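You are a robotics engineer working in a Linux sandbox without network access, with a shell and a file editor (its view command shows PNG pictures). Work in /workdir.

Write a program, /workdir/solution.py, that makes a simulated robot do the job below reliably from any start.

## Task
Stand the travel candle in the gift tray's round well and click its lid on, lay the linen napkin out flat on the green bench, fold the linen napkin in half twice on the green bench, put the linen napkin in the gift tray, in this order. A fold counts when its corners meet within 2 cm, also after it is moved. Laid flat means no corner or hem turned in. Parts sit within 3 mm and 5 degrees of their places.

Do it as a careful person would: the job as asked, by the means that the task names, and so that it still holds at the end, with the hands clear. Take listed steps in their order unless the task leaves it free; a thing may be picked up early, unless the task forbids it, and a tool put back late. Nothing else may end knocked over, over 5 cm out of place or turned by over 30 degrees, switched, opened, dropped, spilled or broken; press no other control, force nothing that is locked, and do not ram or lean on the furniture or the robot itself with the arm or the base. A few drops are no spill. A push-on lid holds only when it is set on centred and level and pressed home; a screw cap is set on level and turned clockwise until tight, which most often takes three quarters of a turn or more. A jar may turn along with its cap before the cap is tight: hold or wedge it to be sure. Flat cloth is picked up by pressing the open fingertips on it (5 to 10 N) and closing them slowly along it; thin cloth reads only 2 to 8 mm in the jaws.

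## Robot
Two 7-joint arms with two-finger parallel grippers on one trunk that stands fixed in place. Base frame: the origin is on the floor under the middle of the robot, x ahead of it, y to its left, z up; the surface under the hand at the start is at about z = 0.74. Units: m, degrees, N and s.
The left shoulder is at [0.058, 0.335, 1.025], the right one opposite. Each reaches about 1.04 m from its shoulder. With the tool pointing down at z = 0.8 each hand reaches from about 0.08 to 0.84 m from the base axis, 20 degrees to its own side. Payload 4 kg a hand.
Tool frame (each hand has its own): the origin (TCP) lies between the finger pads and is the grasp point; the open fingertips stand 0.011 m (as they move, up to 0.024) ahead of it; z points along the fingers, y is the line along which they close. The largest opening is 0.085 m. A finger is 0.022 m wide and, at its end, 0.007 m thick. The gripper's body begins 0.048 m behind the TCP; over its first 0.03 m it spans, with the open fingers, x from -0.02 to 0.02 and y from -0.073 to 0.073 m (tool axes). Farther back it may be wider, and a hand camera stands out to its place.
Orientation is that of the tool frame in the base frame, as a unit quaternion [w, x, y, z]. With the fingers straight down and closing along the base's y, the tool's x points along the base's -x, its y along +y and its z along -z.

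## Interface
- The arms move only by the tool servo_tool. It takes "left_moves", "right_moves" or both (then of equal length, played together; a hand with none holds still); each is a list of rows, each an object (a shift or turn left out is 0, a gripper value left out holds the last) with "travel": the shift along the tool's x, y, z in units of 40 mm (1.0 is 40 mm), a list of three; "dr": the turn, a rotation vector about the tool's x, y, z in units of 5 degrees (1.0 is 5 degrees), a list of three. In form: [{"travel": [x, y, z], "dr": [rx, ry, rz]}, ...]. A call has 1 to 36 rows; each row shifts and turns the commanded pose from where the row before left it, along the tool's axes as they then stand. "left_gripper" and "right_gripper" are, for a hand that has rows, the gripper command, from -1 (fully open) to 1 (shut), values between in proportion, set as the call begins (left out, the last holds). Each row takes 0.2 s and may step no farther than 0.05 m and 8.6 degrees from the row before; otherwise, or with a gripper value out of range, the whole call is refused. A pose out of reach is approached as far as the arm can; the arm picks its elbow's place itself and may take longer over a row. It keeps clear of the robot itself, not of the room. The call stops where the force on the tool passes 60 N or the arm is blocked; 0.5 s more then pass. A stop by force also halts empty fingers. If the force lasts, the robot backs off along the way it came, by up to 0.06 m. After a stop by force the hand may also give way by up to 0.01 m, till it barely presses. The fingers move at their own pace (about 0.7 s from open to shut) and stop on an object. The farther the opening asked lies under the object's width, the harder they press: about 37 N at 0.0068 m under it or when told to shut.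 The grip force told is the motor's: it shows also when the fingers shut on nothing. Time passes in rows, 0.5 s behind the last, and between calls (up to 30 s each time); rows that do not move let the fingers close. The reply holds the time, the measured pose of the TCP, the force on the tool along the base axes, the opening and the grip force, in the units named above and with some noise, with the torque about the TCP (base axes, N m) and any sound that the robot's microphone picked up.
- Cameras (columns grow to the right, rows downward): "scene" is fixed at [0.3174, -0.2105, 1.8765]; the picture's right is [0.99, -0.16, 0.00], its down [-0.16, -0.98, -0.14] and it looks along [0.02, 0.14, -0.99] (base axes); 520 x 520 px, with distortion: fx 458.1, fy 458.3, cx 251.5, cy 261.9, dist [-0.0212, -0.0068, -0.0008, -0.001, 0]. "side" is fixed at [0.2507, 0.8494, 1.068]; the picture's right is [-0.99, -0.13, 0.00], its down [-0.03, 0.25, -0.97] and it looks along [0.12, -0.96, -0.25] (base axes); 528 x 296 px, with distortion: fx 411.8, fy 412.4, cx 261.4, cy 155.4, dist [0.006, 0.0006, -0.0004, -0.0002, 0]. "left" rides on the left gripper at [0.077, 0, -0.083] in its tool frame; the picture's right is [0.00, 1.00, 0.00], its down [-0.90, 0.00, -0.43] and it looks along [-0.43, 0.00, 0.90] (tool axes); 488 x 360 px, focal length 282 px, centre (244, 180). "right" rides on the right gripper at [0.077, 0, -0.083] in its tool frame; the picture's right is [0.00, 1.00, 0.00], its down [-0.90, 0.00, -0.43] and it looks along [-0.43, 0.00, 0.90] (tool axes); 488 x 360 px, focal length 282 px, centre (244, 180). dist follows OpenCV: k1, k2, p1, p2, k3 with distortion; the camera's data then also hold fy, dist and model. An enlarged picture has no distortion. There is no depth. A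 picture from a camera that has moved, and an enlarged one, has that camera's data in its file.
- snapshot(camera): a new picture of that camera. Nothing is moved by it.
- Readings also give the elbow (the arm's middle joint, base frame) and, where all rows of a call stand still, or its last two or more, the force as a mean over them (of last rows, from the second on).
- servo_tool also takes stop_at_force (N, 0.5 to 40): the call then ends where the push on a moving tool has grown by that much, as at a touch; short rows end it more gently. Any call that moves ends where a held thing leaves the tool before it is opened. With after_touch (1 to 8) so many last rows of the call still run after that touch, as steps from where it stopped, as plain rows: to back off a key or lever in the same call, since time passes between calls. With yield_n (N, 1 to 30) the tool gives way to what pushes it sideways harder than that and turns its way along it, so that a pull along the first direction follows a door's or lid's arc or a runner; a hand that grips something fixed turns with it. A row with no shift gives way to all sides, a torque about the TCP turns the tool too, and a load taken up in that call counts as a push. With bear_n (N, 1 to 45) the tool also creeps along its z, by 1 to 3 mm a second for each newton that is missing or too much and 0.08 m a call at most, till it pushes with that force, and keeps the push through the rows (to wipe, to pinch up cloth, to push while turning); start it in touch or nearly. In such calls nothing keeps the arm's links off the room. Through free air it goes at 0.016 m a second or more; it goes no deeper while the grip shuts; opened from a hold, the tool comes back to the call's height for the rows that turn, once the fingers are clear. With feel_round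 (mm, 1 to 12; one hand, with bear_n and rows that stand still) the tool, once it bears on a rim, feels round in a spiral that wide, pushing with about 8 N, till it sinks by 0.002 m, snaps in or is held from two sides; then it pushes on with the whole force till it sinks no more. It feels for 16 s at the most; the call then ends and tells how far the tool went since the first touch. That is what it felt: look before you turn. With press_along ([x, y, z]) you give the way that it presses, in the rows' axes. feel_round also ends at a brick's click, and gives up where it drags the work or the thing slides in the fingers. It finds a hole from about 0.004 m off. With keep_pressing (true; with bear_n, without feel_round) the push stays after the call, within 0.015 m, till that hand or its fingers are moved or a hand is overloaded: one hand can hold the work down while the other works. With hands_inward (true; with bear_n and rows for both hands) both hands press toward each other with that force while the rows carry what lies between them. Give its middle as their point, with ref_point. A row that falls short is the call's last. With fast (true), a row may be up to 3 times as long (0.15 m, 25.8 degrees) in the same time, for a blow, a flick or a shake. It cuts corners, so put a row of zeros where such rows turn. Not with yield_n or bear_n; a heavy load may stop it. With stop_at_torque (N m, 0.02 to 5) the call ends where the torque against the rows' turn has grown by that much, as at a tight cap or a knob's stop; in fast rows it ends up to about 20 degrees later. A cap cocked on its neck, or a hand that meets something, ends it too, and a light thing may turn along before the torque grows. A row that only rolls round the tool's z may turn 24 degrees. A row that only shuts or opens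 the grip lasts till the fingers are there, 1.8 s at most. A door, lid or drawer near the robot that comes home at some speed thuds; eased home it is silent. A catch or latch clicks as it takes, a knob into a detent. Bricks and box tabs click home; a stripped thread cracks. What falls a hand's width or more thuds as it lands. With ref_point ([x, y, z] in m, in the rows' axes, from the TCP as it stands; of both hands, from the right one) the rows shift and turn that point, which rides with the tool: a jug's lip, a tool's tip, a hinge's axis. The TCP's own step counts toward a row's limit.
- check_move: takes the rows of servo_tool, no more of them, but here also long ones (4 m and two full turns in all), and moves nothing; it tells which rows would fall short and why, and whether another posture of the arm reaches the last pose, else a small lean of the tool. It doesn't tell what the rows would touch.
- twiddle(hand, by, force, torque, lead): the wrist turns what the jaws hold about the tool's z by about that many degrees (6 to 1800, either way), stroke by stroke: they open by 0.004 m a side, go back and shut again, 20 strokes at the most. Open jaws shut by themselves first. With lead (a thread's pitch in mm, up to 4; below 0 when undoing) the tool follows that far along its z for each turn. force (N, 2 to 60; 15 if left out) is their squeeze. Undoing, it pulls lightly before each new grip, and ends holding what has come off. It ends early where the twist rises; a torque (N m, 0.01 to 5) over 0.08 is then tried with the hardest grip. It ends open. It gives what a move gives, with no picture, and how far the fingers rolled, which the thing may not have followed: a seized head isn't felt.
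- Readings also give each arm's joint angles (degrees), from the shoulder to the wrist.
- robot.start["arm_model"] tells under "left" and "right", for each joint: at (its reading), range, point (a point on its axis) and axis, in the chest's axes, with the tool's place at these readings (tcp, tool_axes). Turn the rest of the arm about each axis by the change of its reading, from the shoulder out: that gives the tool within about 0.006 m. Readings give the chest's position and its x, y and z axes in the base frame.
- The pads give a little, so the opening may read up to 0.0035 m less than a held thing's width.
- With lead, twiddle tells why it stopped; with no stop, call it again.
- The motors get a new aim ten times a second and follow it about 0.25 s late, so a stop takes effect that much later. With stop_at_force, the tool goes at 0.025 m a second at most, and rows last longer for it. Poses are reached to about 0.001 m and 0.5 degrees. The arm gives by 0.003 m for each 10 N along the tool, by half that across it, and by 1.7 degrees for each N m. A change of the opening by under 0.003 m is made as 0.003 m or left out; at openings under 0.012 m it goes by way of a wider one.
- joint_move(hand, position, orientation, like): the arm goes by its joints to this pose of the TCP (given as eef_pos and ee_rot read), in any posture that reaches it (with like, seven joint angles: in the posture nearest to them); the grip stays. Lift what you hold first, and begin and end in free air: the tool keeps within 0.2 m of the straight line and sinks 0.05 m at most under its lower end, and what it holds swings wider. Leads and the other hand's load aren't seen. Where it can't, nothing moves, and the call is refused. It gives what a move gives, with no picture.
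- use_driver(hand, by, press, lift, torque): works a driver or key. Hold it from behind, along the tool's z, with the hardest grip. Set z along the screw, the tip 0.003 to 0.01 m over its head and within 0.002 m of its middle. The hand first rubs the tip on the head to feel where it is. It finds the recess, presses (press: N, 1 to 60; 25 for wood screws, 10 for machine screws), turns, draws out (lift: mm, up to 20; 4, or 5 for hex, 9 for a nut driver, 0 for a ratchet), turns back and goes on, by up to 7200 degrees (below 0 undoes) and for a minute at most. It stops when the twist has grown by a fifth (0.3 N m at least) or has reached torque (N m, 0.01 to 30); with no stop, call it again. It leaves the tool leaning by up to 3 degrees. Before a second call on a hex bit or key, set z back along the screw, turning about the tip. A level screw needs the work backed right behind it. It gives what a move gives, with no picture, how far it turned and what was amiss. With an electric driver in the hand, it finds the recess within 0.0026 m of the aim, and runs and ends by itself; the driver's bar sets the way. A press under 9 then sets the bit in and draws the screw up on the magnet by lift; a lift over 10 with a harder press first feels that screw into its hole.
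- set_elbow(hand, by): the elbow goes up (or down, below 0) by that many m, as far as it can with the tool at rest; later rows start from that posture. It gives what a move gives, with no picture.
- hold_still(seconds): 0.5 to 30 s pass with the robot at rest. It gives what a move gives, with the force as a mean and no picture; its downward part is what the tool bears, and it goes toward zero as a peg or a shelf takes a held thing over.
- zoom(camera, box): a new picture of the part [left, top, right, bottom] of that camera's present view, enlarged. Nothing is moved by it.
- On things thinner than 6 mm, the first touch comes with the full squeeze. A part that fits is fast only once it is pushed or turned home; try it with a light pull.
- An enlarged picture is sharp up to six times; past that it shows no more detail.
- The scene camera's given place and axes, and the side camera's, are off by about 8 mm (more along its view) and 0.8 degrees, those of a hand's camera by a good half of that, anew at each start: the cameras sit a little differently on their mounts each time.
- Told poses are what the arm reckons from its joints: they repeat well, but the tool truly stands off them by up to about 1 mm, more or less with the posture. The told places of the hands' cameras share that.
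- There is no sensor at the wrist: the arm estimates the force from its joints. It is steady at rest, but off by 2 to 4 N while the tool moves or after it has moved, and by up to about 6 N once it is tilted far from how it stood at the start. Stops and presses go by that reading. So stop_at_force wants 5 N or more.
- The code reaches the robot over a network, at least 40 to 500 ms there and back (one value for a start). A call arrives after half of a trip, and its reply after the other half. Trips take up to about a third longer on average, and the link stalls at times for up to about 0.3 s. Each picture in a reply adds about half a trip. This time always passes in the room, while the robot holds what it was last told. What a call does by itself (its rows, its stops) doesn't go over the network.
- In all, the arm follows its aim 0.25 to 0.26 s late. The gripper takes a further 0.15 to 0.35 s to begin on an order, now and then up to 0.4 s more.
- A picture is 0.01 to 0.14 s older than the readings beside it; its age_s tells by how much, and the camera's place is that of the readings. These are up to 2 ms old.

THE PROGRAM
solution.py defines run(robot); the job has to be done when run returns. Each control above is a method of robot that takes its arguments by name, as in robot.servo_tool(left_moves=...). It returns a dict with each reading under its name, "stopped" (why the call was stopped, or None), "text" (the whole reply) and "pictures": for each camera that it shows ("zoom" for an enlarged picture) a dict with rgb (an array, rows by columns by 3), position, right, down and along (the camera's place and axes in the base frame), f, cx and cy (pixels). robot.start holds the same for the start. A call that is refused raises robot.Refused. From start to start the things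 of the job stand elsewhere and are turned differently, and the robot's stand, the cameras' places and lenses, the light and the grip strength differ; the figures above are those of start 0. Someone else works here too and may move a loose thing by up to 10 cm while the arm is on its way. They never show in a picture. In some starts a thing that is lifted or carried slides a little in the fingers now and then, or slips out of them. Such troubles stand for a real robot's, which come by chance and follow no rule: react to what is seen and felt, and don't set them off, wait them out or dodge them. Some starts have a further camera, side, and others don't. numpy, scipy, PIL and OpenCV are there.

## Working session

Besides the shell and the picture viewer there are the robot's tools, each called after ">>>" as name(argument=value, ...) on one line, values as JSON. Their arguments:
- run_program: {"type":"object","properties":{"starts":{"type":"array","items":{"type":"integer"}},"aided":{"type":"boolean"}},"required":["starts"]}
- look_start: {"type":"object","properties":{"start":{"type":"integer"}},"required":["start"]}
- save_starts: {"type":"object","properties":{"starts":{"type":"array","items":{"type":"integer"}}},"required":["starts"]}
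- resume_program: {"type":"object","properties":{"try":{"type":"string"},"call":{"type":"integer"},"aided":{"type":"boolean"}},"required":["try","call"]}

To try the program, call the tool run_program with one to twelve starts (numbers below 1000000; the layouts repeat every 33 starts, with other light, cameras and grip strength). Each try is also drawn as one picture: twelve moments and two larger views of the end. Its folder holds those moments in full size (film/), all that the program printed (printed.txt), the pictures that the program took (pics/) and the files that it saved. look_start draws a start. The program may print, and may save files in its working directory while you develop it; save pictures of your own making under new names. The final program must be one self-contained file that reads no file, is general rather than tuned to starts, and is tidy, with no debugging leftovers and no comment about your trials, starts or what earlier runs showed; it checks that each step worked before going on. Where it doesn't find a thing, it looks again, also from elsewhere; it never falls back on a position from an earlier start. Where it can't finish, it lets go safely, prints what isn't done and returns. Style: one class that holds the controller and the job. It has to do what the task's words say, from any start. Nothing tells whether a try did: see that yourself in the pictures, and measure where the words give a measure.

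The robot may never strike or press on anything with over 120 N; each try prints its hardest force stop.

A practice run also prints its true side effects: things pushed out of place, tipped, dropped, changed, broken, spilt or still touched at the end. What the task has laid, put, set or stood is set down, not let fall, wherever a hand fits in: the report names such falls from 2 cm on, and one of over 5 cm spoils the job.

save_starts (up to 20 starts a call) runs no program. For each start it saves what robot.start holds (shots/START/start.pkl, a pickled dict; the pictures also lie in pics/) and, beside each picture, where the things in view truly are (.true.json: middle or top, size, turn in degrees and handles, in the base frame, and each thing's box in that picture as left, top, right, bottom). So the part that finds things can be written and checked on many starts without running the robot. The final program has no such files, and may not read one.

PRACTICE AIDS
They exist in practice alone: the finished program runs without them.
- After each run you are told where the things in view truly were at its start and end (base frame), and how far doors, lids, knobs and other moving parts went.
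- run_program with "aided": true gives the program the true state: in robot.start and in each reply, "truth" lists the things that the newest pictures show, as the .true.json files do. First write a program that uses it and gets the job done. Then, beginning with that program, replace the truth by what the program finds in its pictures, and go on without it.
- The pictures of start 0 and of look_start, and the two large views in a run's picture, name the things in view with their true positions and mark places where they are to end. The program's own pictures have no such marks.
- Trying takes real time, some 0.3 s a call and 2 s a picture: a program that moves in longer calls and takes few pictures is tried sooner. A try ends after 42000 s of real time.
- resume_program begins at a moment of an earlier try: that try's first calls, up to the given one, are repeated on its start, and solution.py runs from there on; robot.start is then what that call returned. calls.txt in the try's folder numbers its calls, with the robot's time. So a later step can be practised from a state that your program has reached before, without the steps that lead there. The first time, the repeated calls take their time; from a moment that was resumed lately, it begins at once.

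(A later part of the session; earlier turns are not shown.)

```bash
cd /workdir; ls; ls src old; wc -l src/*; cat build.sh final.sh
```

```text
an1.py
an10.py
an11.py
an12.py
an13.py
an14.py
an15.py
an16.py
an17.py
an18.py
an19.py
an2.py
an20.py
an21.py
an22.py
an23.py
an24.py
an25.py
an26.py
an27.py
an28.py
an29.py
an3.py
an30.py
an31.py
an32.py
an4.py
an5.py
an6.py
an7.py
an8.py
an9.py
build.sh
cal005.pkl
ch.py
ch2.py
cl.sh
cv.py
ds
ds.py
f3.py
fake.py
final.sh
h.py
h2.py
h3.py
h4.py
h9.py
heaps.py
host.sh
lg.sh
lib.py
live
live.sh
mont.py
mv.py
old
p1.py
pics
pk.py
pl.py
pn.py
rl.py
rows26.pkl
rows29.pkl
runs
shots
sm.sh
sm2.sh
sn.py
solution.py
src
st.py
start0
state.py
sum.sh
t1.py
t2.py
t3.py
t4.py
t5.py
t6.py
tr.py
trials.pkl
trials22.pkl
v
zz.py
old:
a_head_020.py
a_head_024.py
base0.py
c_cloth_012.py
c_cloth_013.py
c_cloth_019.py
c_cloth_020.py
core0.py
d_job_014.py
d_job_020.py
e2.py
e_job_011.py
e_job_012.py
e_job_013.py
e_job_014.py
e_job_017.py
e_job_018.py
e_job_019.py
e_job_020.py
e_job_021.py
e_job_022.py
e_job_023.py
e_job_024.py
find.py
round.py
see.py
solution_pre015.py
src009
t1.py
t2.py
t3.py
t4.py
t5.py
t6.py
t7.py
t8.py
t9.py
x_log_024.py

src:
a_head.py
b_see.py
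c_cloth.py
d_job.py
dev.py
e_job.py
x_cloth1.py
x_cloth10.py
x_cloth11.py
x_cloth2.py
x_cloth3.py
x_cloth4.py
x_cloth5.py
x_cloth6.py
x_cloth7.py
x_cloth8.py
x_cloth9.py
x_e1.py
x_exp.py
x_host.py
x_hover.py
x_live.py
x_log.py
x_run.py
x_state.py
   172 src/a_head.py
   230 src/b_see.py
   168 src/c_cloth.py
   305 src/d_job.py
    70 src/dev.py
   481 src/e_job.py
   127 src/x_cloth1.py
    16 src/x_cloth10.py
    98 src/x_cloth11.py
   143 src/x_cloth2.py
   113 src/x_cloth3.py
    90 src/x_cloth4.py
    95 src/x_cloth5.py
    25 src/x_cloth6.py
    22 src/x_cloth7.py
    20 src/x_cloth8.py
   145 src/x_cloth9.py
    32 src/x_e1.py
    28 src/x_exp.py
    24 src/x_host.py
   159 src/x_hover.py
    64 src/x_live.py
   159 src/x_log.py
     4 src/x_run.py
     3 src/x_state.py
  2793 total
#!/bin/bash
# build.sh [extra...] : development build
cd /workdir; cat src/a_head.py src/b_see.py src/c_cloth.py src/d_job.py src/e_job.py ${1:-src/x_run.py} src/dev.py | sed "s/__T0__/$(date +%s)/" > solution.py; python -c "import ast;ast.parse(open('solution.py').read())"
#!/bin/bash
cd /workdir; cat src/a_head.py src/b_see.py src/c_cloth.py src/d_job.py src/e_job.py src/x_run.py > solution.py; python -c "import ast;ast.parse(open('solution.py').read())"
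```

```bash
cd /workdir; cat src/a_head.py src/b_see.py
```

```text
"""Packs the gift tray: candle into its well, lid clicked on, napkin spread, folded twice and laid in.

Everything is found with the two hand cameras. A pose is the 6-vector (x, y, z, yaw, lean x, lean y):
at yaw 0 the fingers point down and close along the base's y, with the camera on the robot's side.
"""
import contextlib
import itertools
import math

import cv2
import numpy as np
from scipy.ndimage import gaussian_filter1d, minimum_filter1d
from scipy.optimize import least_squares
from scipy.spatial import cKDTree
from scipy.spatial.transform import Rotation

HANDS = ('left', 'right')
SIDE = {'left': 1, 'right': -1}
SHOULDER = {'left': np.array([0.058, 0.335, 1.025]), 'right': np.array([0.058, -0.335, 1.025])}
UPPER_ARM, FOREARM, WRIST_TO_TCP = 0.421, 0.314, 0.309
WRIST_NEAREST, WRIST_FARTHEST = 0.25, 0.71
FINGERS_DOWN = np.diag([-1.0, 1.0, -1.0])
# The widest opening, the opening from which cloth is pinched, and how far the fingers reach over a crease.
WIDEST, PINCH, BITE = 0.085, 0.046, 0.03
# Balls that cover fingers, knuckles, camera and wrist: x, y, z in the tool's axes, and the radius.
HAND_BALLS = np.array([[0, 0.025, 0, 0.02], [0, -0.025, 0, 0.02], [0, 0.047, -0.06, 0.025], [0, -0.047, -0.06, 0.025],
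                       [0.08, 0.035, -0.1, 0.028], [0.08, -0.035, -0.1, 0.028], [0, 0, -0.11, 0.045],
                       [0, 0, -0.17, 0.047], [0, 0, -0.24, 0.05], [0, 0, -WRIST_TO_TCP, 0.062]])

PATIENCE = 3300  # s after which no new attempt is begun
BENCH = 0.74
BENCH_RIM = 0.014  # from the bench's front edge to its green mat
FREE_AIR = 0.89  # a height of the TCP that is clear of all things on the bench
CELL = 0.002
NAPKIN_SIDE = 0.338
WHOLE_HEM = 0.145  # half the distance of two hands that hold a whole hem
HANGING = (NAPKIN_SIDE - PINCH) / 2  # how far the halves hang from the pinched middle line
RIDGE = 0.085  # how high the crease is lifted so that both layers rise
TWO_LAYERS, BUNCHED = 0.0022, 0.006  # the openings over which the jaws hold two layers, and more than a ridge
OPENED = 0.095  # the area from which the napkin is no longer a heap
# By how much the outline of the napkin may be too small, too large and hollow: flat, folded once, folded twice.
SHORTFALL, EXCESS, HOLLOW = (0.006, 0.012, 0.012), (0.009, 0.009, 0.007), (0.013, 0.021, 0.019)
TRAY_SIZE = np.array([0.294, 0.222])
TRAY_TOP, TRAY_FLOOR = 0.764, 0.745
WELL_OFFSET, COMPARTMENT_OFFSET, COMPARTMENT_SIDE = 0.111, -0.033, 0.21
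# Round things. radius, far_drop, contrast: the edge that the camera follows; bias: how much too far away
# shading makes it look. width, height: the size. tips: how high over its foot the fingertips take it.
# seat: what it goes on or into. floor, rim, over: the height of its foot when it is seated, when it is
# caught on the seat's rim, and when it is carried over the seat.
ROUND = {
    'candle': {'radius': 0.023, 'far_drop': 0.005, 'contrast': 0.4, 'bias': 0.0008, 'width': 0.049, 'height': 0.040,
               'tips': 0.0225, 'seat': 'well', 'floor': 0.748, 'rim': TRAY_TOP, 'over': 0.78},
    'lid': {'radius': 0.0257, 'far_drop': 0.0, 'contrast': 0.4, 'bias': -0.0004, 'width': 0.054, 'height': 0.012,
            'tips': 0.0015, 'seat': 'candle', 'floor': 0.778, 'rim': 0.788, 'over': 0.805},
    'well': {'radius': 0.026, 'far_drop': 0.0, 'contrast': 0.25, 'bias': -0.001},
}


# ---------------------------------------------------------------------------------- geometry

def length(v):
    return float(np.linalg.norm(v))


def unit(v):
    return np.asarray(v, float) / max(length(v), 1e-9)


def heading(v):
    return math.degrees(math.atan2(v[1], v[0]))


def wrap(angle):
    return (angle + 180) % 360 - 180


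def toward(angle):
    return np.array([math.cos(math.radians(angle)), math.sin(math.radians(angle))])


def turned(v, angle):
    return length(v) * toward(heading(v) + angle)


def pose(xy, z, yaw, lean=(0.0, 0.0)):
    return np.array([xy[0], xy[1], z, yaw, lean[0], lean[1]], float)


def shifted(p, xy=(0.0, 0.0), z=0.0):
    return p + pose(xy, z, 0)


def axes(p):
    """The tool's axes at a pose, as columns."""
    lean = Rotation.from_rotvec([p[5], -p[4], 0.0], degrees=True)
    return (lean * Rotation.from_euler('z', p[3], degrees=True)).as_matrix() @ FINGERS_DOWN


def reaching(hand, xy, z, yaw, way=None, lean=(0.0, 0.0)):
    """The pose at this place, leaning (outward, or along the way) no more than the arm needs to get there."""
    out = np.append(xy[:2], z) - SHOULDER[hand]
    steps = np.array(sorted(range(-20, 71), key=abs))[:, None]
    leans = lean + steps * (unit(out[:2]) if way is None else math.copysign(1, way @ out[:2]) * way)
    tilt = np.radians(np.linalg.norm(leans, axis=1, keepdims=True))
    fingers = np.hstack([np.radians(leans) * np.sinc(tilt / np.pi), -np.cos(tilt)])
    wrist = np.linalg.norm(out - WRIST_TO_TCP * fingers, axis=1)
    fits = (wrist > WRIST_NEAREST) & (wrist < WRIST_FARTHEST)
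    return pose(xy, z, yaw, leans[fits.argmax() if fits.any() else -1])


def lifted(hand, p):
    return p if p[2] >= FREE_AIR else reaching(hand, p, FREE_AIR, p[3], lean=p[4:])


def elbow_up(hand, p):
    """Joint angles near those of the posture with the elbow up and a little out."""
    azimuth = SIDE[hand] * heading(p[:2] - SHOULDER[hand][:2])
    return [-azimuth - 20, 35, -30, 85, 20, 65, wrap(azimuth - SIDE[hand] * p[3] + 180)]


def arm_balls(hand, p):
    """Balls that cover the hand and the forearm at a pose, with the elbow up."""
    centres = p[:3] + HAND_BALLS[:, :3] @ axes(p).T
    arm = centres[-1] - SHOULDER[hand]
    along = (length(arm) ** 2 + UPPER_ARM ** 2 - FOREARM ** 2) / (2 * length(arm))
    up = unit([0, 0, 1] - unit(arm)[2] * unit(arm)) * math.sqrt(max(UPPER_ARM ** 2 - along ** 2, 0))
    forearm = np.linspace(SHOULDER[hand] + along * unit(arm) + up, centres[-1], 4, endpoint=False)
    return np.column_stack([np.vstack([centres, forearm]), np.append(HAND_BALLS[:, 3], [0.06] * 4)])


def gap(balls, others):
    return (np.linalg.norm(balls[:, None, :3] - others[:, :3], axis=2) - balls[:, 3:] - others[:, 3]).min()


def kept_apart(poses_at, least):
    """The hands' poses, as poses_at gives them for the smallest lean apart that keeps them clear of each other."""
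    for splay in least + np.arange(0, 21, 2):
        poses = poses_at(splay)
        if len(poses) < 2 or gap(*(arm_balls(hand, p) for hand, p in poses.items())) > 0.008:
            break
    return poses


def tip_ahead(width):
    """How far the fingertips stand ahead of the TCP at an opening."""
    return float(np.interp(width, [0.0, 0.03, 0.05, 0.06, WIDEST], [0.0245, 0.0235, 0.0205, 0.0185, 0.011]))


def touching(hand, xy, yaw, height=0.0, lean=(0.0, 0.0)):
    """The pose that puts the shut fingertips at this height over a point of the bench."""
    p = reaching(hand, xy, BENCH + height + tip_ahead(0), yaw, lean=lean)
    tips = axes(p)[:, 2] * tip_ahead(0)
    return pose(xy - tips[:2], BENCH + height - tips[2] + 0.011 * abs(axes(p)[2, 0]), yaw, p[4:])


def pinching(hand, xy, yaw, opening, lean=(0.0, 0.0)):
    """The pose from which both open fingertips, level with each other, come down round a point of the bench."""
    p = reaching(hand, xy, BENCH + tip_ahead(opening), yaw, toward(yaw), lean)
    tool = axes(p)
    tips = tool[:, 2] * (tip_ahead(opening) + 0.006) - 0.011 * np.clip(tool[2, 0] / 0.08, -1, 1) * tool[:, 0]
    return pose(xy - tips[:2], BENCH - tips[2], yaw, p[4:])


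def grid(low, high, cell, z):
    x, y = np.meshgrid(np.arange(low[0], high[0], cell), np.arange(low[1], high[1], cell), indexing='ij')
    return np.stack([x, y, np.full_like(x, z)], -1)


def grid_around(middle, span, cell, z):
    return grid(np.asarray(middle[:2]) - span, np.asarray(middle[:2]) + span + cell / 2, cell, z)


# ------------------------------------------------------------------------ pictures and masks

def blur(image, sigma):
    return cv2.GaussianBlur(np.asarray(image, np.float32), (0, 0), sigma)


def disc(radius):
    return cv2.getStructuringElement(cv2.MORPH_ELLIPSE, (2 * int(radius) + 1,) * 2)


def shrink(mask, radius):
    return cv2.erode(mask.astype(np.uint8), disc(radius)) > 0


def grow(mask, radius):
    return cv2.dilate(mask.astype(np.uint8), disc(radius)) > 0


def depth(mask):
    """How many cells deep each cell lies in the mask."""
    return cv2.distanceTransform(mask.astype(np.uint8), cv2.DIST_L2, 5)


def blobs(mask):
    """The mask's connected parts, the largest first."""
    _, labels, stats, _ = cv2.connectedComponentsWithStats(mask.astype(np.uint8))
    return [labels == k + 1 for k in np.argsort(-stats[1:, cv2.CC_STAT_AREA])[:12]]


def make_view(picture, hand, mat=None):
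    """A hand camera's picture with its geometry, and its colours relative to the bench's green mat."""
    told = np.array([picture['right'], picture['down'], picture['along']], float)
    view = {'hand': hand, 'told': (np.array(picture['position'], float), told), 'f': picture['f'],
            'centre': np.array([picture['cx'], picture['cy']]) - 0.5}
    soft = np.log(blur(picture['rgb'], 0.8) + 4)
    v, u = (np.indices(soft.shape[:2]) - view['centre'][::-1, None, None]) / view['f']
    view['clear'] = (v < 0.10) | (np.abs(u) < 0.25)
    if mat is None:
        green = (soft[..., 0] < soft[..., 1] - 0.1) & (soft[..., 2] < soft[..., 1] + 0.1) & (soft[..., 1] > 3.5)
        mat = np.median(soft[green & view['clear']], 0)
    log = soft - mat
    view.update(mat=mat, log=log, warm=log[..., 0] - log[..., 1], blue=log[..., 2] - log[..., 1])
    return remount(view, np.zeros(6))


def remount(view, error):
    """The view with its camera shifted and turned by error, in the camera's own axes."""
    at, told = view['told']
    return dict(view, at=at + error[:3] @ told, axes=Rotation.from_rotvec(error[3:]).as_matrix() @ told)


def project(view, points):
    """Pixel coordinates of base-frame points."""
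    d = (np.asarray(points, float) - view['at']) @ view['axes'].T
    return d[..., :2] / np.maximum(d[..., 2:], 1e-6) * view['f'] + view['centre']


def rays(view, pixels):
    """Base-frame directions through pixels."""
    d = (np.asarray(pixels, float) - view['centre']) / view['f']
    return np.concatenate([d, np.ones_like(d[..., :1])], -1) @ view['axes']


def on_plane(view, pixels, z):
    d = rays(view, pixels)
    return view['at'] + d * ((z - view['at'][2]) / d[..., 2:])


def sample(view, image, points):
    """The image's values at base-frame points, zero outside it."""
    uv = np.clip(project(view, points), -9, 9999).astype(np.float32)
    count = uv[..., 0].size
    rows = np.resize(uv.reshape(-1, 2), (-(-count // 512) * 512, 2)).reshape(-1, 512, 2)
    values = cv2.remap(np.asarray(image, np.float32), rows, None, cv2.INTER_LINEAR)
    return values.reshape(-1, *image.shape[2:])[:count].reshape(uv.shape[:-1] + image.shape[2:])


# ------------------------------------------------------------------------ camera calibration

def mat_texture(view, points):
    """The mat's mottling seen from above, and where the view shows it."""
    bare = view['clear'] & (np.abs(view['warm']) < 0.22) & (np.abs(view['blue']) < 0.2) & (view['log'][..., 1] > -0.6)
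    bare &= rays(view, np.indices(bare.shape)[::-1].transpose(1, 2, 0))[..., 2] < -0.55
    seen = shrink(grow(sample(view, bare, points) > 0.5, 3), 8)
    grey = sample(view, view['log'].mean(2), points) * seen
    band = blur(grey, 1.0) / (blur(seen, 1.0) + 1e-3) - blur(grey, 5) / (blur(seen, 5) + 1e-3)
    return (np.clip(band, -0.06, 0.06) * seen).astype(np.float32), seen


def mat_matches(views, points, reach, half=20):
    """Pixel pairs that show the same patch of the mat in two views."""
    maps = [mat_texture(v, points) for v in views]
    cell, wide, found = points[1, 0, 0] - points[0, 0, 0], half + reach, []
    for a, b in itertools.combinations(range(len(views)), 2):
        both = cv2.blur((maps[a][1] & maps[b][1]).astype(np.float32), (2 * half + 1,) * 2)
        here, there = [], []
        for i, j in itertools.product(*(range(wide, n - wide, half) for n in both.shape)):
            if both[i, j] < 0.85:
                continue
            area = maps[b][0][i - wide:i + wide + 1, j - wide:j + wide + 1]
            patch = maps[a][0][i - half:i + half + 1, j - half:j + half + 1]
            score = cv2.matchTemplate(area, patch, cv2.TM_CCOEFF_NORMED)
            p, q = np.unravel_index(score.argmax(), score.shape)
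            if score[p, q] > 0.5 and 0 < min(p, q) and max(p, q) < 2 * reach:
                low, high = score[[p - 1, p], [q, q - 1]], score[[p + 1, p], [q, q + 1]]
                shift = np.array([p, q]) - reach + (low - high) / (2 * (low + high) - 4 * score[p, q] - 1e-9)
                here.append(points[i, j])
                there.append(points[i, j] + np.append(shift * cell, 0))
        if here:
            found.append((a, b, project(views[a], here), project(views[b], there)))
    return found


def mount_errors(views):
    """How each hand's camera sits off its told place, from overlapping views of the mat."""
    spots = np.array([v['at'][:2] for v in views])
    points = grid(spots.min(0) - 0.25, spots.max(0) + 0.25, 0.0015, BENCH)
    spread, errors = np.tile([0.004] * 3 + [0.008] * 3, 2), np.zeros(12)

    def mounted(e):
        return [remount(v, (e * spread).reshape(2, 6)[HANDS.index(v['hand'])]) for v in views]

    def misfit(e, matches):
        m = mounted(e)
        gaps = [on_plane(m[a], p, BENCH) - on_plane(m[b], q, BENCH) for a, b, p, q in matches]
        return np.concatenate([g[:, :2].ravel() / 0.0006 for g in gaps] + [e])

    for reach in (14, 4):
        matches = mat_matches(mounted(errors), points, reach)
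        for scale in (8, 1):
            errors = least_squares(misfit, errors, args=(matches,), loss='cauchy', f_scale=scale).x
    return dict(zip(HANDS, (errors * spread).reshape(2, 6)))


# ------------------------------------------------------------ finding tray, candle and lid

def bench_map(views, points):
    """Which of the points are bare mat in some view, and which lie on the bench but are covered in all."""
    bare, seen = np.zeros((2,) + points.shape[:2], bool)
    for view in views:
        green = (view['warm'] < 0.2) & (np.abs(view['blue']) < 0.22) & (view['log'][..., 1] > -1.1)
        shown, green = np.moveaxis(sample(view, np.dstack([view['clear'], green]), points), -1, 0)
        seen |= shown > 0.99
        bare |= (shown > 0.99) & (green > 0.5)
    bare = shrink(grow(bare, 2), 2)
    bench = np.zeros(bare.shape, np.uint8)
    wide = [m for m in blobs(shrink(bare, 4)) if m.sum() > 2000]
    if wide:
        cv2.fillConvexPoly(bench, cv2.convexHull(cv2.findNonZero(np.any(wide, 0).astype(np.uint8))), 1)
    bench = grow(bench, 4)
    return bare & bench, seen & ~bare & bench


def find_front(views):
    """How far ahead the green mat begins."""
    points = grid((0.1, -0.3), (1.0, 0.3), CELL, BENCH)
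    light = np.any([sample(v, v['log'][..., 1] > -0.6, points) > 0.5 for v in views], 0)
    bare = (bench_map(views, points)[0] & light).mean(1) > 0.3
    if not bare.any():
        raise RuntimeError('the green bench is not in view')
    return points[bare.argmax(), 0, 0]


def outline_score(view, kind, centres, gap):
    """How well the edge of a round thing shows, were the middle of its top at each of the centres."""
    shape = ROUND[kind]
    out = np.array([np.append(toward(a), 0) for a in np.arange(0, 360, 7.5)])
    far = (out * (centres.reshape(-1, 3).mean(0) + shape['radius'] * out - view['at'])).sum(1) > 0
    edge = shape['radius'] * out - np.outer(far, [0, 0, shape['far_drop']])
    image = np.dstack([view['blue'] if kind == 'candle' else view['log'], np.ones(view['blue'].shape)])
    inner, outer = (sample(view, image, centres[..., None, :] + edge + s * gap * out) for s in (-1, 1))
    step = (inner - outer)[..., :-1]
    step = {'candle': step[..., 0], 'well': -step.mean(-1), 'lid': np.linalg.norm(step, axis=-1)}[kind]
    return (np.tanh(step / shape['contrast']) * (inner[..., -1] * outer[..., -1] > 0.99)).mean(-1)


def fit_round(view, kind, guess, reach, ways=((1, 0, 0), (0, 1, 0))):
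    """The middle of a round thing's top, sought along two ways from the guess, and how well it shows."""
    centre = np.array(guess, float)
    for span, cell, gap in ((reach, 0.001, 0.0016), (0.0016, 0.0002, 0.0008)):
        centres = centre + grid_around((0, 0), span, cell, 0)[..., :2] @ np.asarray(ways, float)
        score = outline_score(view, kind, centres, gap)
        centre = centres[np.unravel_index(score.argmax(), score.shape)]
    return centre, float(outline_score(view, kind, centre, 0.0016))


def has_colour(view, kind):
    """The pixels that have the pink of the wax or the gold, or glare, of the lid."""
    if kind == 'candle':
        return (view['warm'] > 0.42) & (view['blue'] > 0.16)
    light = view['log'][..., 1]
    return (view['warm'] > 0.22) & (view['blue'] < np.interp(light, [0.5, 0.8], [-0.2, -0.1])) | (light > 0.8)


def spot_round(view, kind, guess, reach):
    """The middle of the top of the candle, lid or well near the guess, or None."""
    top, score = fit_round(view, kind, guess, reach)
    top[:2] -= ROUND[kind]['bias'] * unit((top - view['at'])[:2])
    if kind == 'well':
        return top if score > 0.3 else None
    patch = grid_around((0, 0), 0.03, 0.001, 0)
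    radius, colour = np.linalg.norm(patch, axis=-1), sample(view, has_colour(view, kind), top + patch)
    alone = kind == 'lid' or colour[radius > 0.027].mean() < 0.12
    return top if score > 0.3 and colour[radius < 0.017].mean() > 0.85 and alone else None


def find_round(view, kind):
    """The middle of the top of the candle or the lid where it stands on the bench, or None."""
    points = grid_around(view['at'], 0.5, CELL, BENCH + ROUND[kind]['height'])
    deep = depth(bench_map([view], points)[1] & (sample(view, has_colour(view, kind), points) > 0.5)) * CELL
    peaks = (deep > 0.014) & (deep < 0.034) & (deep >= cv2.dilate(deep, disc(15)))
    tops = [spot_round(view, kind, points[blob].mean(0), 0.008) for blob in blobs(grow(peaks, 2))]
    return max((t for t in tops if t is not None), key=lambda t: outline_score(view, kind, t, 0.0016), default=None)


def find_tray(view):
    """The middle of the wood that shows on the bench and, if that is the whole tray, its long axis."""
    points = grid_around(view['at'], 0.6, CELL, TRAY_TOP)
    covered = bench_map([view], points)[1]
    wood = sample(view, (view['warm'] > 0.25) & (view['blue'] < -0.06), points) > 0.5
    for blob in blobs(shrink(covered, 5)):
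        if (blob & wood).sum() > max(0.6 * blob.sum(), 0.004 / CELL ** 2):
            box = cv2.minAreaRect((points[grow(blob, 5)][:, :2] * 1000).astype(np.float32))
            corners = cv2.boxPoints(box).astype(float) / 1000
            short, long = sorted(np.diff(corners[:3], axis=0), key=length)
            whole = np.abs([length(long), length(short)] - TRAY_SIZE).max() < 0.025
            return corners.mean(0), unit(long) if whole else None
    return None, None
```

```bash
cd /workdir; cat src/c_cloth.py
```

```text
# ---------------------------------------------------------------------- finding the napkin

def cross(a, b):
    return a[..., 0] * b[..., 1] - a[..., 1] * b[..., 0]


def trace(mask, points):
    """A mask's outline, counterclockwise, with a point every millimetre."""
    cells = max(cv2.findContours(mask.astype(np.uint8), cv2.RETR_EXTERNAL, cv2.CHAIN_APPROX_NONE)[0], key=len)[:, 0]
    line = gaussian_filter1d(points[cells[:, 1], cells[:, 0], :2], 1.2, axis=0, mode='wrap')
    line = line if cross(line, np.roll(line, -1, 0)).sum() > 0 else line[::-1]
    line = np.vstack([line, line[0]])
    run = np.append(0, np.cumsum(np.linalg.norm(np.diff(line, axis=0), axis=1)))
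    return np.column_stack([np.interp(np.arange(0, run[-1], 0.001), run, c) for c in line.T])


def find_napkin(views, points, free):
    """The napkin on the free points: its outline, where that is red, and whether all of it shows; or None."""
    bare, covered = bench_map(views, points)
    cell, covered = points[1, 0, 0] - points[0, 0, 0], covered & free
    linen = np.any([sample(v, v['clear'] & (v['warm'] > 0.2) & (np.abs(v['blue'] - 0.02) < 0.08), points) > 0.5
                    for v in views], 0)
    red = np.any([sample(v, v['clear'] & (v['warm'] > 0.55), points) > 0.5 for v in views], 0)
    parts = [b for b in blobs(shrink(covered, 4)) if (b & linen).sum() > max(0.4 * b.sum(), 0.004 / cell ** 2)
             and (b & red).sum() > 0.004 * b.sum()]
    if not parts:
        return None
    mask = grow(parts[0], 9) & grow(shrink(covered, 2), 3) & covered
    outline = trace(mask, points)
    return {'outline': outline, 'red': cKDTree(points[red & mask][:, :2]).query(outline)[0] < 0.006,
            'whole': bare[grow(mask, 3) & ~mask].mean() > 0.97}


def find_newcomer(before, after, points):
    """The outline of what has come into the tray between two views of it, or None."""
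    change = np.abs(sample(after, after['warm'], points) - sample(before, before['warm'], points)) > 0.05
    parts = blobs(shrink(grow(change & (sample(after, after['clear'], points) > 0.99), 2), 10))
    return trace(grow(parts[0], 12) & shrink(grow(change, 3), 3), points) if parts else None


def inner_angles(outline, reach):
    back, ahead = np.roll(outline, reach, 0) - outline, np.roll(outline, -reach, 0) - outline
    return np.degrees(np.arctan2(cross(ahead, back), (ahead * back).sum(1))) % 360


def vertex(outline, k, reach=30):
    """The outline at its point k: the place, the way inward, and how much it looks like a corner of the napkin."""
    sides = [np.take(outline, k + way * np.arange(6, reach + 6), 0, mode='wrap') for way in (1, -1)]
    middles, ways = [s.mean(0) for s in sides], [unit(s[-10:].mean(0) - s[:10].mean(0)) for s in sides]
    tip = middles[0] + ways[0] * cross(middles[1] - middles[0], ways[1]) / max(cross(*ways), 0.2)
    bent = max(np.abs(cross(s - m, w)).max() for s, m, w in zip(sides, middles, ways))
    blunt = np.linalg.norm(outline - tip, axis=1).min()
    angle = heading([ways[0] @ ways[1], cross(*ways)]) % 360
    return {'index': k, 'at': tip if blunt < 0.006 else outline[k], 'inward': toward(heading(ways[0]) + angle / 2),
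            'angle': angle,
            'square': 1 / (1 + ((angle - 90) / (15 if angle > 90 else 30)) ** 2 + ((blunt + 2 * bent) / 0.007) ** 2)}


def vertices(outline):
    angles = inner_angles(outline, 30)
    return [vertex(outline, k) for k in np.flatnonzero((angles < 150) & (angles == minimum_filter1d(angles, 30, mode='wrap')))]


def ranked_pairs(napkin, trailing, weights):
    """Pairs of points that likely lie on one hem, at best at its corners: (score, first, next), the best first.

    trailing tells for each point of the outline how far it lies behind the edge that was last held: what hung
    lowest is a true corner or hem, while the held edge may be a mere fold. weights tell how much that counts
    for the point that trails less and for the one that trails more. In a heap, a red stripe marks a hem; once
    the napkin is open, a puckered hem comes first, to be stretched.
    """
    outline = napkin['outline']
    jutting, notches = vertices(outline), np.clip(inner_angles(outline, 20) - 190, 0, None)
    opened = area(outline) > OPENED
    plain = [dict(vertex(outline, k), square=0.0) for k in range(0, len(outline), 25)]
    pairs = []
    for a, b in itertools.chain(itertools.permutations(jutting, 2), itertools.product(jutting, plain),
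                                itertools.product(plain, jutting)):
        between = (a['index'] + np.arange((b['index'] - a['index']) % len(outline))) % len(outline)
        span, way, run = length(b['at'] - a['at']), unit(b['at'] - a['at']), len(between) / 1000
        if span < 0.17 or run > 0.45:
            continue
        straight = 1 / (1 + (np.abs(cross(outline[between] - a['at'], way)).max() / 0.02) ** 2)
        fitting = 1 / (1 + ((span - np.clip(span, 0.3, 0.34)) / 0.015) ** 2)
        limit = min(0.21 + 0.2 * straight, NAPKIN_SIDE + 0.013)
        behind = np.sort(np.clip(trailing[[a['index'], b['index']]], 0, 0.25))
        puckered = notches[between].max() > 55 and behind[1] > 0.06
        score = (1.4 * max(a['square'], b['square']) + 0.7 * min(a['square'], b['square']) + straight * (0.3 + fitting)
                 + 3 * min(run, limit) - 6 * max(run - limit, 0) - notches[between].sum() / 2500 + behind @ weights
                 + (2.5 * puckered if opened else 0.8 * napkin['red'][between].mean()))
        pairs.append((score, a, b))
    return sorted(pairs, key=lambda pair: -pair[0])


def inside(outline, points):
    """How far each point lies inside the outline."""
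    distance, k = cKDTree(outline).query(points)
    along = np.roll(outline, -3, 0) - np.roll(outline, 3, 0)
    return distance * np.sign(cross(along[k], points - outline[k]))


def pinch_spot(outline, point, closing, opening):
    """The place nearest to a point at which both fingertips stand on the cloth, and how far off that is."""
    spots = grid_around(point, 0.06, CELL, 0)[..., :2].reshape(-1, 2)
    margin = np.minimum(*(inside(outline, spots + s * (opening / 2 + 0.0035) * closing) for s in (1, -1)))
    off = np.linalg.norm(spots - point, axis=1) + 5 * np.clip(0.007 - margin, 0, None)
    return spots[off.argmin()], off.min()


def frame(outline):
    """The corners of the smallest rectangle round the outline, counterclockwise from the near left one."""
    box = cv2.boxPoints(cv2.minAreaRect((outline * 1000).astype(np.float32))).astype(float) / 1000
    return np.array(sorted(box, key=lambda c: (heading(c - box.mean(0)) - 90) % 360))


def sides(box):
    """The rectangle's short and long side."""
    return np.sort(np.linalg.norm(box[:2] - box[1:3], axis=1))


def hollow(outline):
    """How far the outline stays behind the rectangle round it, at the worst place."""
    box = frame(outline)
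    rim = np.linspace(box, np.roll(box, -1, 0), 40).reshape(-1, 1, 2)
    return np.linalg.norm(rim - outline, axis=2).min(1).max()


def square_rim(outline):
    """Points along each side of the square that the whole napkin could fill, in the order of the frame."""
    box = frame(outline)
    for k in (1, 3):
        lack = NAPKIN_SIDE - length(box[k] - box[0])
        if lack > 0.012:
            box = box + lack * np.outer(np.sign((box - box.mean(0)) @ (box[k] - box[0])), unit(box[k] - box[0]))
    return np.linspace(box, np.roll(box, -1, 0), 40, axis=1)


def flaws(outline):
    """Where the outline stays behind the whole napkin's square: (point of the square, point of the outline)."""
    rim = square_rim(outline).reshape(-1, 2)
    lacks, nearest = cKDTree(outline).query(rim)
    found = []
    while lacks.max() > 0.0085:
        k = lacks.argmax()
        found.append((rim[k], outline[nearest[k]]))
        lacks[np.linalg.norm(rim - rim[k], axis=1) < 0.06] = 0
    return found


def middle_line(outline):
    """The middles of the crease and of the hems of the once folded napkin."""
    box = frame(outline)
    crease, hem = (outline[np.linalg.norm(outline - box[k].mean(0), axis=1).argmin()] for k in ([2, 3], [0, 1]))
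    out = turned(unit(box[0] + box[3] - box[1] - box[2]), -90)
    crease, hem = (box.mean(0) + (end - box.mean(0)) @ out * out for end in (crease, hem))
    return hem + out * min(length(crease - hem), NAPKIN_SIDE / 2 + 0.002), hem


def area(outline):
    return cross(outline, np.roll(outline, -1, 0)).sum() / 2


def is_folded(outline, folds):
    """Whether the outline is that of the napkin neatly folded so many times; 0 for the napkin laid flat."""
    off = sides(frame(outline)) - NAPKIN_SIDE / np.array([[1, 1], [2, 1], [2, 2]][folds])
    return off.min() > -SHORTFALL[folds] and off.max() < EXCESS[folds] and hollow(outline) < HOLLOW[folds]
```

```bash
cd /workdir; cat src/d_job.py
```

```text
# ---------------------------------------------------------------------- controller and job

class GiftPacker:
    """Moves the two arms and does the job step by step; a step that can't be done raises RuntimeError."""

    def __init__(self, robot):
        self.robot, self.now = robot, robot.start
        self.mat = dict.fromkeys(HANDS)
        self.mount = dict.fromkeys(HANDS, np.zeros(6))
        self.front = self.well = self.tray = self.tray_axis = self.napkin = None
        # The way along x in which the napkin was last laid out, and where the hands then let it go.
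        self.laid, self.held = 0, []
        self.clicked = False

    # ------------------------------------------------------------------------------ moving

    def at(self, hand):
        """The hand's measured pose."""
        position, (w, x, y, z) = self.now[hand + '_eef_pos'], self.now[hand + '_ee_rot']
        tool = Rotation.from_quat([x, y, z, w]).as_matrix()
        lean = unit(tool[:2, 2]) * math.degrees(math.atan2(length(tool[:2, 2]), -tool[2, 2]))
        yaw = -heading((axes(pose(position, 0, 0, lean)).T @ tool)[:2, 0])
        wound = heading(position - SHOULDER[hand]) + SIDE[hand] * (180 - self.now[hand + '_joint angles'][6])
        return pose(position, position[2], wound + wrap(yaw - wound), lean)

    def width(self, hand):
        return self.now[hand + '_width']

    def is_at(self, hand, p):
        miss = self.at(hand) - p
        return length(miss[:3]) < 0.004 and abs(wrap(miss[3])) + length(miss[4:]) < 4

    def move(self, paths, step=0.048, turn=8.3, width=None, rows=1, **options):
        """Takes the hands together through their waypoints, and tells what stopped them, if anything."""
        ways = [np.vstack([self.at(hand), path]) for hand, path in paths.items()]
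        ways = np.array([np.pad(w, ((0, max(map(len, ways)) - len(w)), (0, 0)), 'edge') for w in ways])
        legs = np.diff(ways, axis=1)
        need = np.maximum(np.linalg.norm(legs[..., :3], axis=2) / step,
                          (np.abs(legs[..., 3]) + np.linalg.norm(legs[..., 4:], axis=2)) / turn).max(0)
        knots = np.append(0, np.cumsum(need + 1e-6))
        count, moves = max(rows, math.ceil(knots[-1] - 1e-3)), {}
        for hand, way in zip(paths, ways):
            way = np.column_stack([np.interp(np.linspace(0, knots[-1], count + 1), knots, c) for c in way.T])
            moves[hand] = [{'travel': (axes(a).T @ (b - a)[:3] / 0.04).tolist(),
                            'dr': (Rotation.from_matrix(axes(a).T @ axes(b)).as_rotvec(degrees=True) / 5).tolist()}
                           for a, b in zip(way, way[1:])]
            if width is not None:
                options[hand + '_gripper'] = float(np.clip(1 - 2 * width / WIDEST, -1, 1))
        for k in range(0, count, 36):
            self.now = self.robot.servo_tool(**{h + '_moves': m[k:k + 36] for h, m in moves.items()}, **options)
            self.clicked |= 'snap' in self.now['text'] or 'click' in self.now['text']
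            if self.now['stopped']:
                return self.now['stopped']
        return None

    def hold(self, hands, rows=1, **options):
        return self.move({hand: self.at(hand) for hand in hands}, rows=rows, **options)

    def try_go(self, targets, width=None):
        """Takes empty hands to their poses, a long way through free air; tells whether they got there."""
        far = [h for h, p in targets.items() if length((p - self.at(h))[:2]) > 0.07 or abs((p - self.at(h))[3]) > 30]
        low = [h for h in far if self.at(h)[2] < FREE_AIR - 0.01]
        if low:
            self.move({hand: lifted(hand, self.at(hand)) for hand in low})
        for hand in far:
            p = lifted(hand, targets[hand])
            x, y, z, w = Rotation.from_matrix(axes(p)).as_quat()
            with contextlib.suppress(self.robot.Refused):
                self.now = self.robot.joint_move(hand=hand, position=p[:3].tolist(), orientation=[w, x, y, z],
                                                 like=elbow_up(hand, p))
        if not all(self.is_at(h, p) and (width is None or abs(self.width(h) - width) < 0.003) for h, p in targets.items()):
            self.move({h: [lifted(h, p) if h in far else p, p] for h, p in targets.items()}, width=width)
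        return all(self.is_at(hand, p) for hand, p in targets.items())

    def go(self, targets, width=None):
        if not (self.try_go(targets, width) or self.try_go(targets, width)):
            raise RuntimeError(f'the {" or ".join(targets)} hand does not get where it should')

    # ----------------------------------------------------------------------------- looking

    def look(self, hand):
        picture = self.robot.snapshot(camera=hand)['pictures'][hand]
        view = remount(make_view(picture, hand, self.mat[hand]), self.mount[hand])
        self.mat[hand] = view['mat']
        return view

    def calibrate(self):
        """Finds the bench's front edge and how the cameras sit on the hands, from views of the mat."""
        self.go({hand: pose((0.36, SIDE[hand] * 0.22), 1.1, SIDE[hand] * 10) for hand in reversed(HANDS)}, WIDEST)
        views = [self.look(hand) for hand in HANDS]
        x = min(find_front(views) + 0.2, 0.58)
        for yaw, z in ((190, 0.92), (100, 0.92), (10, 0.9), (10, 1.0)):
            self.go({hand: pose((x, SIDE[hand] * 0.23), z, SIDE[hand] * yaw) for hand in HANDS}, WIDEST)
            views += [self.look(hand) for hand in HANDS]
        self.mount = mount_errors(views)
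        self.front = find_front([remount(view, self.mount[view['hand']]) for view in views])

    def survey(self, finder):
        """Looks over the bench from one place after another till finder, given a view, finds something."""
        for ahead, aside, z in ((0.05, 0.25, 1.1), (0.0, 0.4, 1.05), (0.15, 0.15, 1.05), (0.2, 0.35, 1.0)):
            self.go({h: reaching(h, (max(self.front + ahead, 0.3), SIDE[h] * min(aside, 0.3 + 0.1 * SIDE[h])), z, SIDE[h] * 15)
                     for h in HANDS}, WIDEST)
            for hand in HANDS:
                found = finder(self.look(hand))
                if found is not None:
                    return found
        return None

    def inspect(self, hand, kind, guess, yaw):
        """Looks closely at a round thing from just above, and gives the middle of its top or None."""
        target = reaching(hand, guess[:2] + 0.05 * toward(yaw), max(guess[2] + 0.07, 0.845), yaw)
        self.go({hand: target}, 0.076)
        return spot_round(self.look(hand), kind, guess, 0.014)

    def locate_tray(self):
        """Finds the tray's well and compartment."""
        middle = self.tray
        for z in (1.1, 1.12, 1.15, 1.08):
            if middle is None:
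                middle = self.survey(lambda view: find_tray(view)[0] if view['hand'] == 'right' else None)
            if middle is None:
                break
            self.go({'right': reaching('right', middle + [0, 0.015], z, -90)})
            view = self.look('right')
            middle, axis = find_tray(view)
            if axis is None:
                continue
            if self.tray_axis is None:
                self.tray_axis = max(axis, -axis, key=lambda way: fit_round(
                    view, 'well', np.append(middle + WELL_OFFSET * way, TRAY_TOP), 0.012)[1])
            self.tray_axis = axis * np.sign(self.tray_axis @ axis)
            self.tray, self.well = middle, middle + WELL_OFFSET * self.tray_axis
            return
        raise RuntimeError('the gift tray is not found')

    # ---------------------------------------------------------------------- candle and lid

    def room_map(self, view):
        """Points of the bench and how far each lies from the nearest thing on it that the view shows."""
        points = grid((self.front, -0.7), (self.front + 0.6, 0.75), 2 * CELL, BENCH + 0.01)
        return points[..., :2], depth(~shrink(bench_map([view], points)[1], 1)) * 2 * CELL

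    def roomy_yaw(self, hand, top, view):
        """The yaw at which the open fingers have most room beside a part."""
        points, room = self.room_map(view)

        def cost(turn):
            fingers = [top[:2] + reach * toward(SIDE[hand] * turn + 90) for reach in (-0.06, 0.06)]
            free = min(0.02, *(room.flat[np.linalg.norm(points - f, axis=2).argmin()] for f in fingers))
            uneven = abs(axes(reaching(hand, top, BENCH + 0.025, SIDE[hand] * turn))[2, 1])
            return turn / 8000 + uneven / 2 - free

        return SIDE[hand] * min(range(20, 171, 15), key=cost)

    def relay_spot(self, view):
        """A bare place near the bench's front that both hands reach."""
        points, room = self.room_map(view)
        far = np.max([np.linalg.norm(points - SHOULDER[hand][:2], axis=2) for hand in HANDS], 0)
        inside = np.minimum(points[..., 0] - self.front, points[..., 1] - self.well[1] - TRAY_SIZE[1] / 2)
        score = np.minimum(np.minimum(room, inside), 0.09) - 0.1 * far - (far > 0.65)
        return points.reshape(-1, 2)[score.argmax()]

    def route(self, start, end, view):
        """Points of a short way over the bench from start to end that keeps off what lies between."""
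        points, room = self.room_map(view)
        room[np.linalg.norm(points - start, axis=2) < 0.05] = 1
        room[points[..., 1] < self.well[1] + TRAY_SIZE[1]] = 1

        def cost(way):
            cells = np.clip((way - points[0, 0]) / (2 * CELL), 0, np.array(room.shape) - 1).astype(int)
            crowded = np.clip(0.05 - room[tuple(cells.T)], 0, None)
            return np.linalg.norm(np.diff(way, axis=0), axis=1) @ (1 + 200 * crowded[1:])

        low, high = np.minimum(start, end), np.maximum(start, end) + 0.02
        vias = [(start + end) / 2, *grid((self.front + 0.03, low[1]), high, 0.02, 0)[..., :2].reshape(-1, 2)]
        return min((np.vstack([np.linspace(start, via, 25), np.linspace(via, end, 25)]) for via in vias), key=cost)

    def holds(self, hand, kind):
        return abs(self.width(hand) - ROUND[kind]['width']) < 0.004 and self.now[hand + '_grasp_force'] > 5

    def let_go(self, hand):
        for _ in range(2):
            if self.width(hand) < 0.07:
                self.hold([hand], width=0.076)
        self.move({hand: lifted(hand, self.at(hand))})

    def pick(self, hand, kind, guess, yaw):
        """Grips the candle or lid by its sides, and gives the middle of its top in the tool's axes, or None."""
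        shape = ROUND[kind]
        top = self.inspect(hand, kind, guess, yaw)
        if top is None:
            return None
        grip = reaching(hand, top, top[2] - shape['height'] + shape['tips'] + tip_ahead(shape['width']), yaw)
        self.move({hand: shifted(grip, z=top[2] + 0.035 - grip[2])})
        self.move({hand: grip}, 0.005, stop_at_force=12)
        between = spot_round(self.look(hand), kind, top, 0.008)
        if self.is_at(hand, grip) and between is not None and length(between - top) < 0.005:
            self.hold([hand], width=shape['width'] - 0.008)
            if self.holds(hand, kind):
                return axes(grip).T @ (top - self.at(hand)[:3]) * [1, 0, 1]
        self.let_go(hand)
        return None

    def carry(self, hand, kind, held, way, yaw):
        """Carries the held part low along the way, and higher near the well; tells whether it got there."""
        here, lift = self.at(hand), held[2] + ROUND[kind]['height']
        feet = np.interp(np.linalg.norm(way - self.well, axis=1), [0.08, 0.14], [ROUND[kind]['over'], TRAY_TOP + 0.008])
        path = [pose(xy, foot + lift, turn, turned(here[4:], turn - here[3]))
                for xy, foot, turn in zip(way, feet, np.interp(range(len(way)), [10, 40], [here[3], yaw]))]
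        self.move({hand: path}, 0.035)
        return self.holds(hand, kind) and self.is_at(hand, path[-1])

    def set_down(self, hand, kind, held, xy, floor, rim):
        """Lowers the held part onto the floor at xy; where it lands on a rim instead, feels round for the way in."""
        p, tool = self.at(hand), axes(self.at(hand))
        seen = fit_round(self.look(hand), kind, p[:3] + tool @ held, 0.012, [tool[:, 2], np.zeros(3)])[0]
        slid = (seen - p[:3]) @ tool[:, 2] - held[2]
        foot = tool @ (held + [0, 0, slid if 0.0045 < abs(slid) < 0.011 else 0]) - [0, 0, ROUND[kind]['height']]
        down = pose(xy - foot[:2], floor - foot[2], p[3], p[4:])
        misses = grid_around((0, 0), 0.006, 0.0003, 0)[..., :2]
        belief = np.exp(-(misses ** 2).sum(-1) / (2 * 0.0015 ** 2))
        for _ in range(12):
            aim = shifted(down, misses.reshape(-1, 2)[blur(belief, 3).argmax()])
            over = shifted(aim, z=rim - floor + 0.006)
            self.move({hand: [pose(self.at(hand), max(over[2], self.at(hand)[2]), p[3], p[4:]),
                              pose(over, max(over[2], self.at(hand)[2]), p[3], p[4:]), over]}, 0.02, rows=2)
            self.move({hand: shifted(aim, z=-0.008)}, 0.002, stop_at_force=6)
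            if not self.holds(hand, kind):
                return False
            if rim == floor or self.at(hand)[2] - down[2] < (rim - floor) / 2:
                return True
            belief[np.linalg.norm(misses - (self.at(hand) - down)[:2], axis=-1) < 0.0012] *= 0.1
        return False

    def transfer(self, hand, kind, top, view, to_well):
        """Takes the candle or lid from where it is to the well, or to a place where the right hand gets it."""
        shape, yaw = ROUND[kind], SIDE[hand] * 70
        held = self.pick(hand, kind, top, self.roomy_yaw(hand, top, view))
        if held is None:
            return False
        if to_well and self.carry(hand, kind, held, self.route(top[:2], self.well + 0.06 * toward(yaw), view), yaw):
            self.move({hand: shifted(self.at(hand), z=max(0.0, 0.835 - self.at(hand)[2]))})
            seat = spot_round(self.look(hand), shape['seat'], np.append(self.well, shape['rim']), 0.012)
            if seat is not None:
                self.well = seat[:2]
                if self.set_down(hand, kind, held, self.well, shape['floor'], shape['rim']):
                    self.let_go(hand)
                    return True
        if self.holds(hand, kind):
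            spot = self.relay_spot(view)
            self.carry(hand, kind, held, self.route(self.at(hand)[:2], spot, view), yaw)
            if self.holds(hand, kind):
                self.set_down(hand, kind, held, self.at(hand)[:2], BENCH, BENCH)
        self.let_go(hand)
        return False

    def bring(self, kind):
        """Finds the candle or lid and sets it in its place at the well, by way of the left hand if need be."""
        def finder(view):
            top = find_round(view, kind)
            return None if top is None else (top, view)

        for _ in range(8):
            found = self.survey(finder)
            if found is None:
                break
            top, view = found
            if length((top - SHOULDER['right'])[:2]) > 0.66:
                self.transfer('left', kind, top, view, False)
                continue
            self.go({'left': pose((0.3, 0.5), 1.05, 40)})
            if not self.transfer('right', kind, top, view, True):
                self.locate_tray()
                continue
            top = self.inspect('right', kind, np.append(self.well, ROUND[kind]['floor'] + ROUND[kind]['height']), -70)
            if top is not None and length(top[:2] - self.well) < 0.005:
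                self.well = top[:2] if kind == 'candle' else self.well
                return
            if top is not None:
                self.transfer('right', kind, top, view, False)
        raise RuntimeError(f'the {kind} does not get to its place')

    def stand_candle(self):
        self.calibrate()
        self.locate_tray()
        self.bring('candle')

    def close_candle(self):
        """Sets the lid on the candle and presses it home with the shut fingertips."""
        self.clicked = False
        self.bring('lid')
        seated = pose(self.well, ROUND['lid']['floor'] + ROUND['lid']['height'] + tip_ahead(0), -70)
        self.go({'right': shifted(seated, z=0.025)}, 0)
        self.hold(['right'], width=0)
        for deeper in (0.0, 0.0015, 0.003):
            self.move({'right': shifted(seated, z=-0.005)}, 0.003, stop_at_force=8)
            self.hold(['right'], 8, bear_n=45)
            if deeper and not self.clicked:
                self.move({'right': shifted(self.at('right'), z=-deeper)}, rows=3)
            home = self.clicked or deeper == 0.003 and self.at('right')[2] < seated[2]
            self.move({'right': shifted(seated, z=0.03)})
            if home:
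                return
        raise RuntimeError('the lid does not click on')
```

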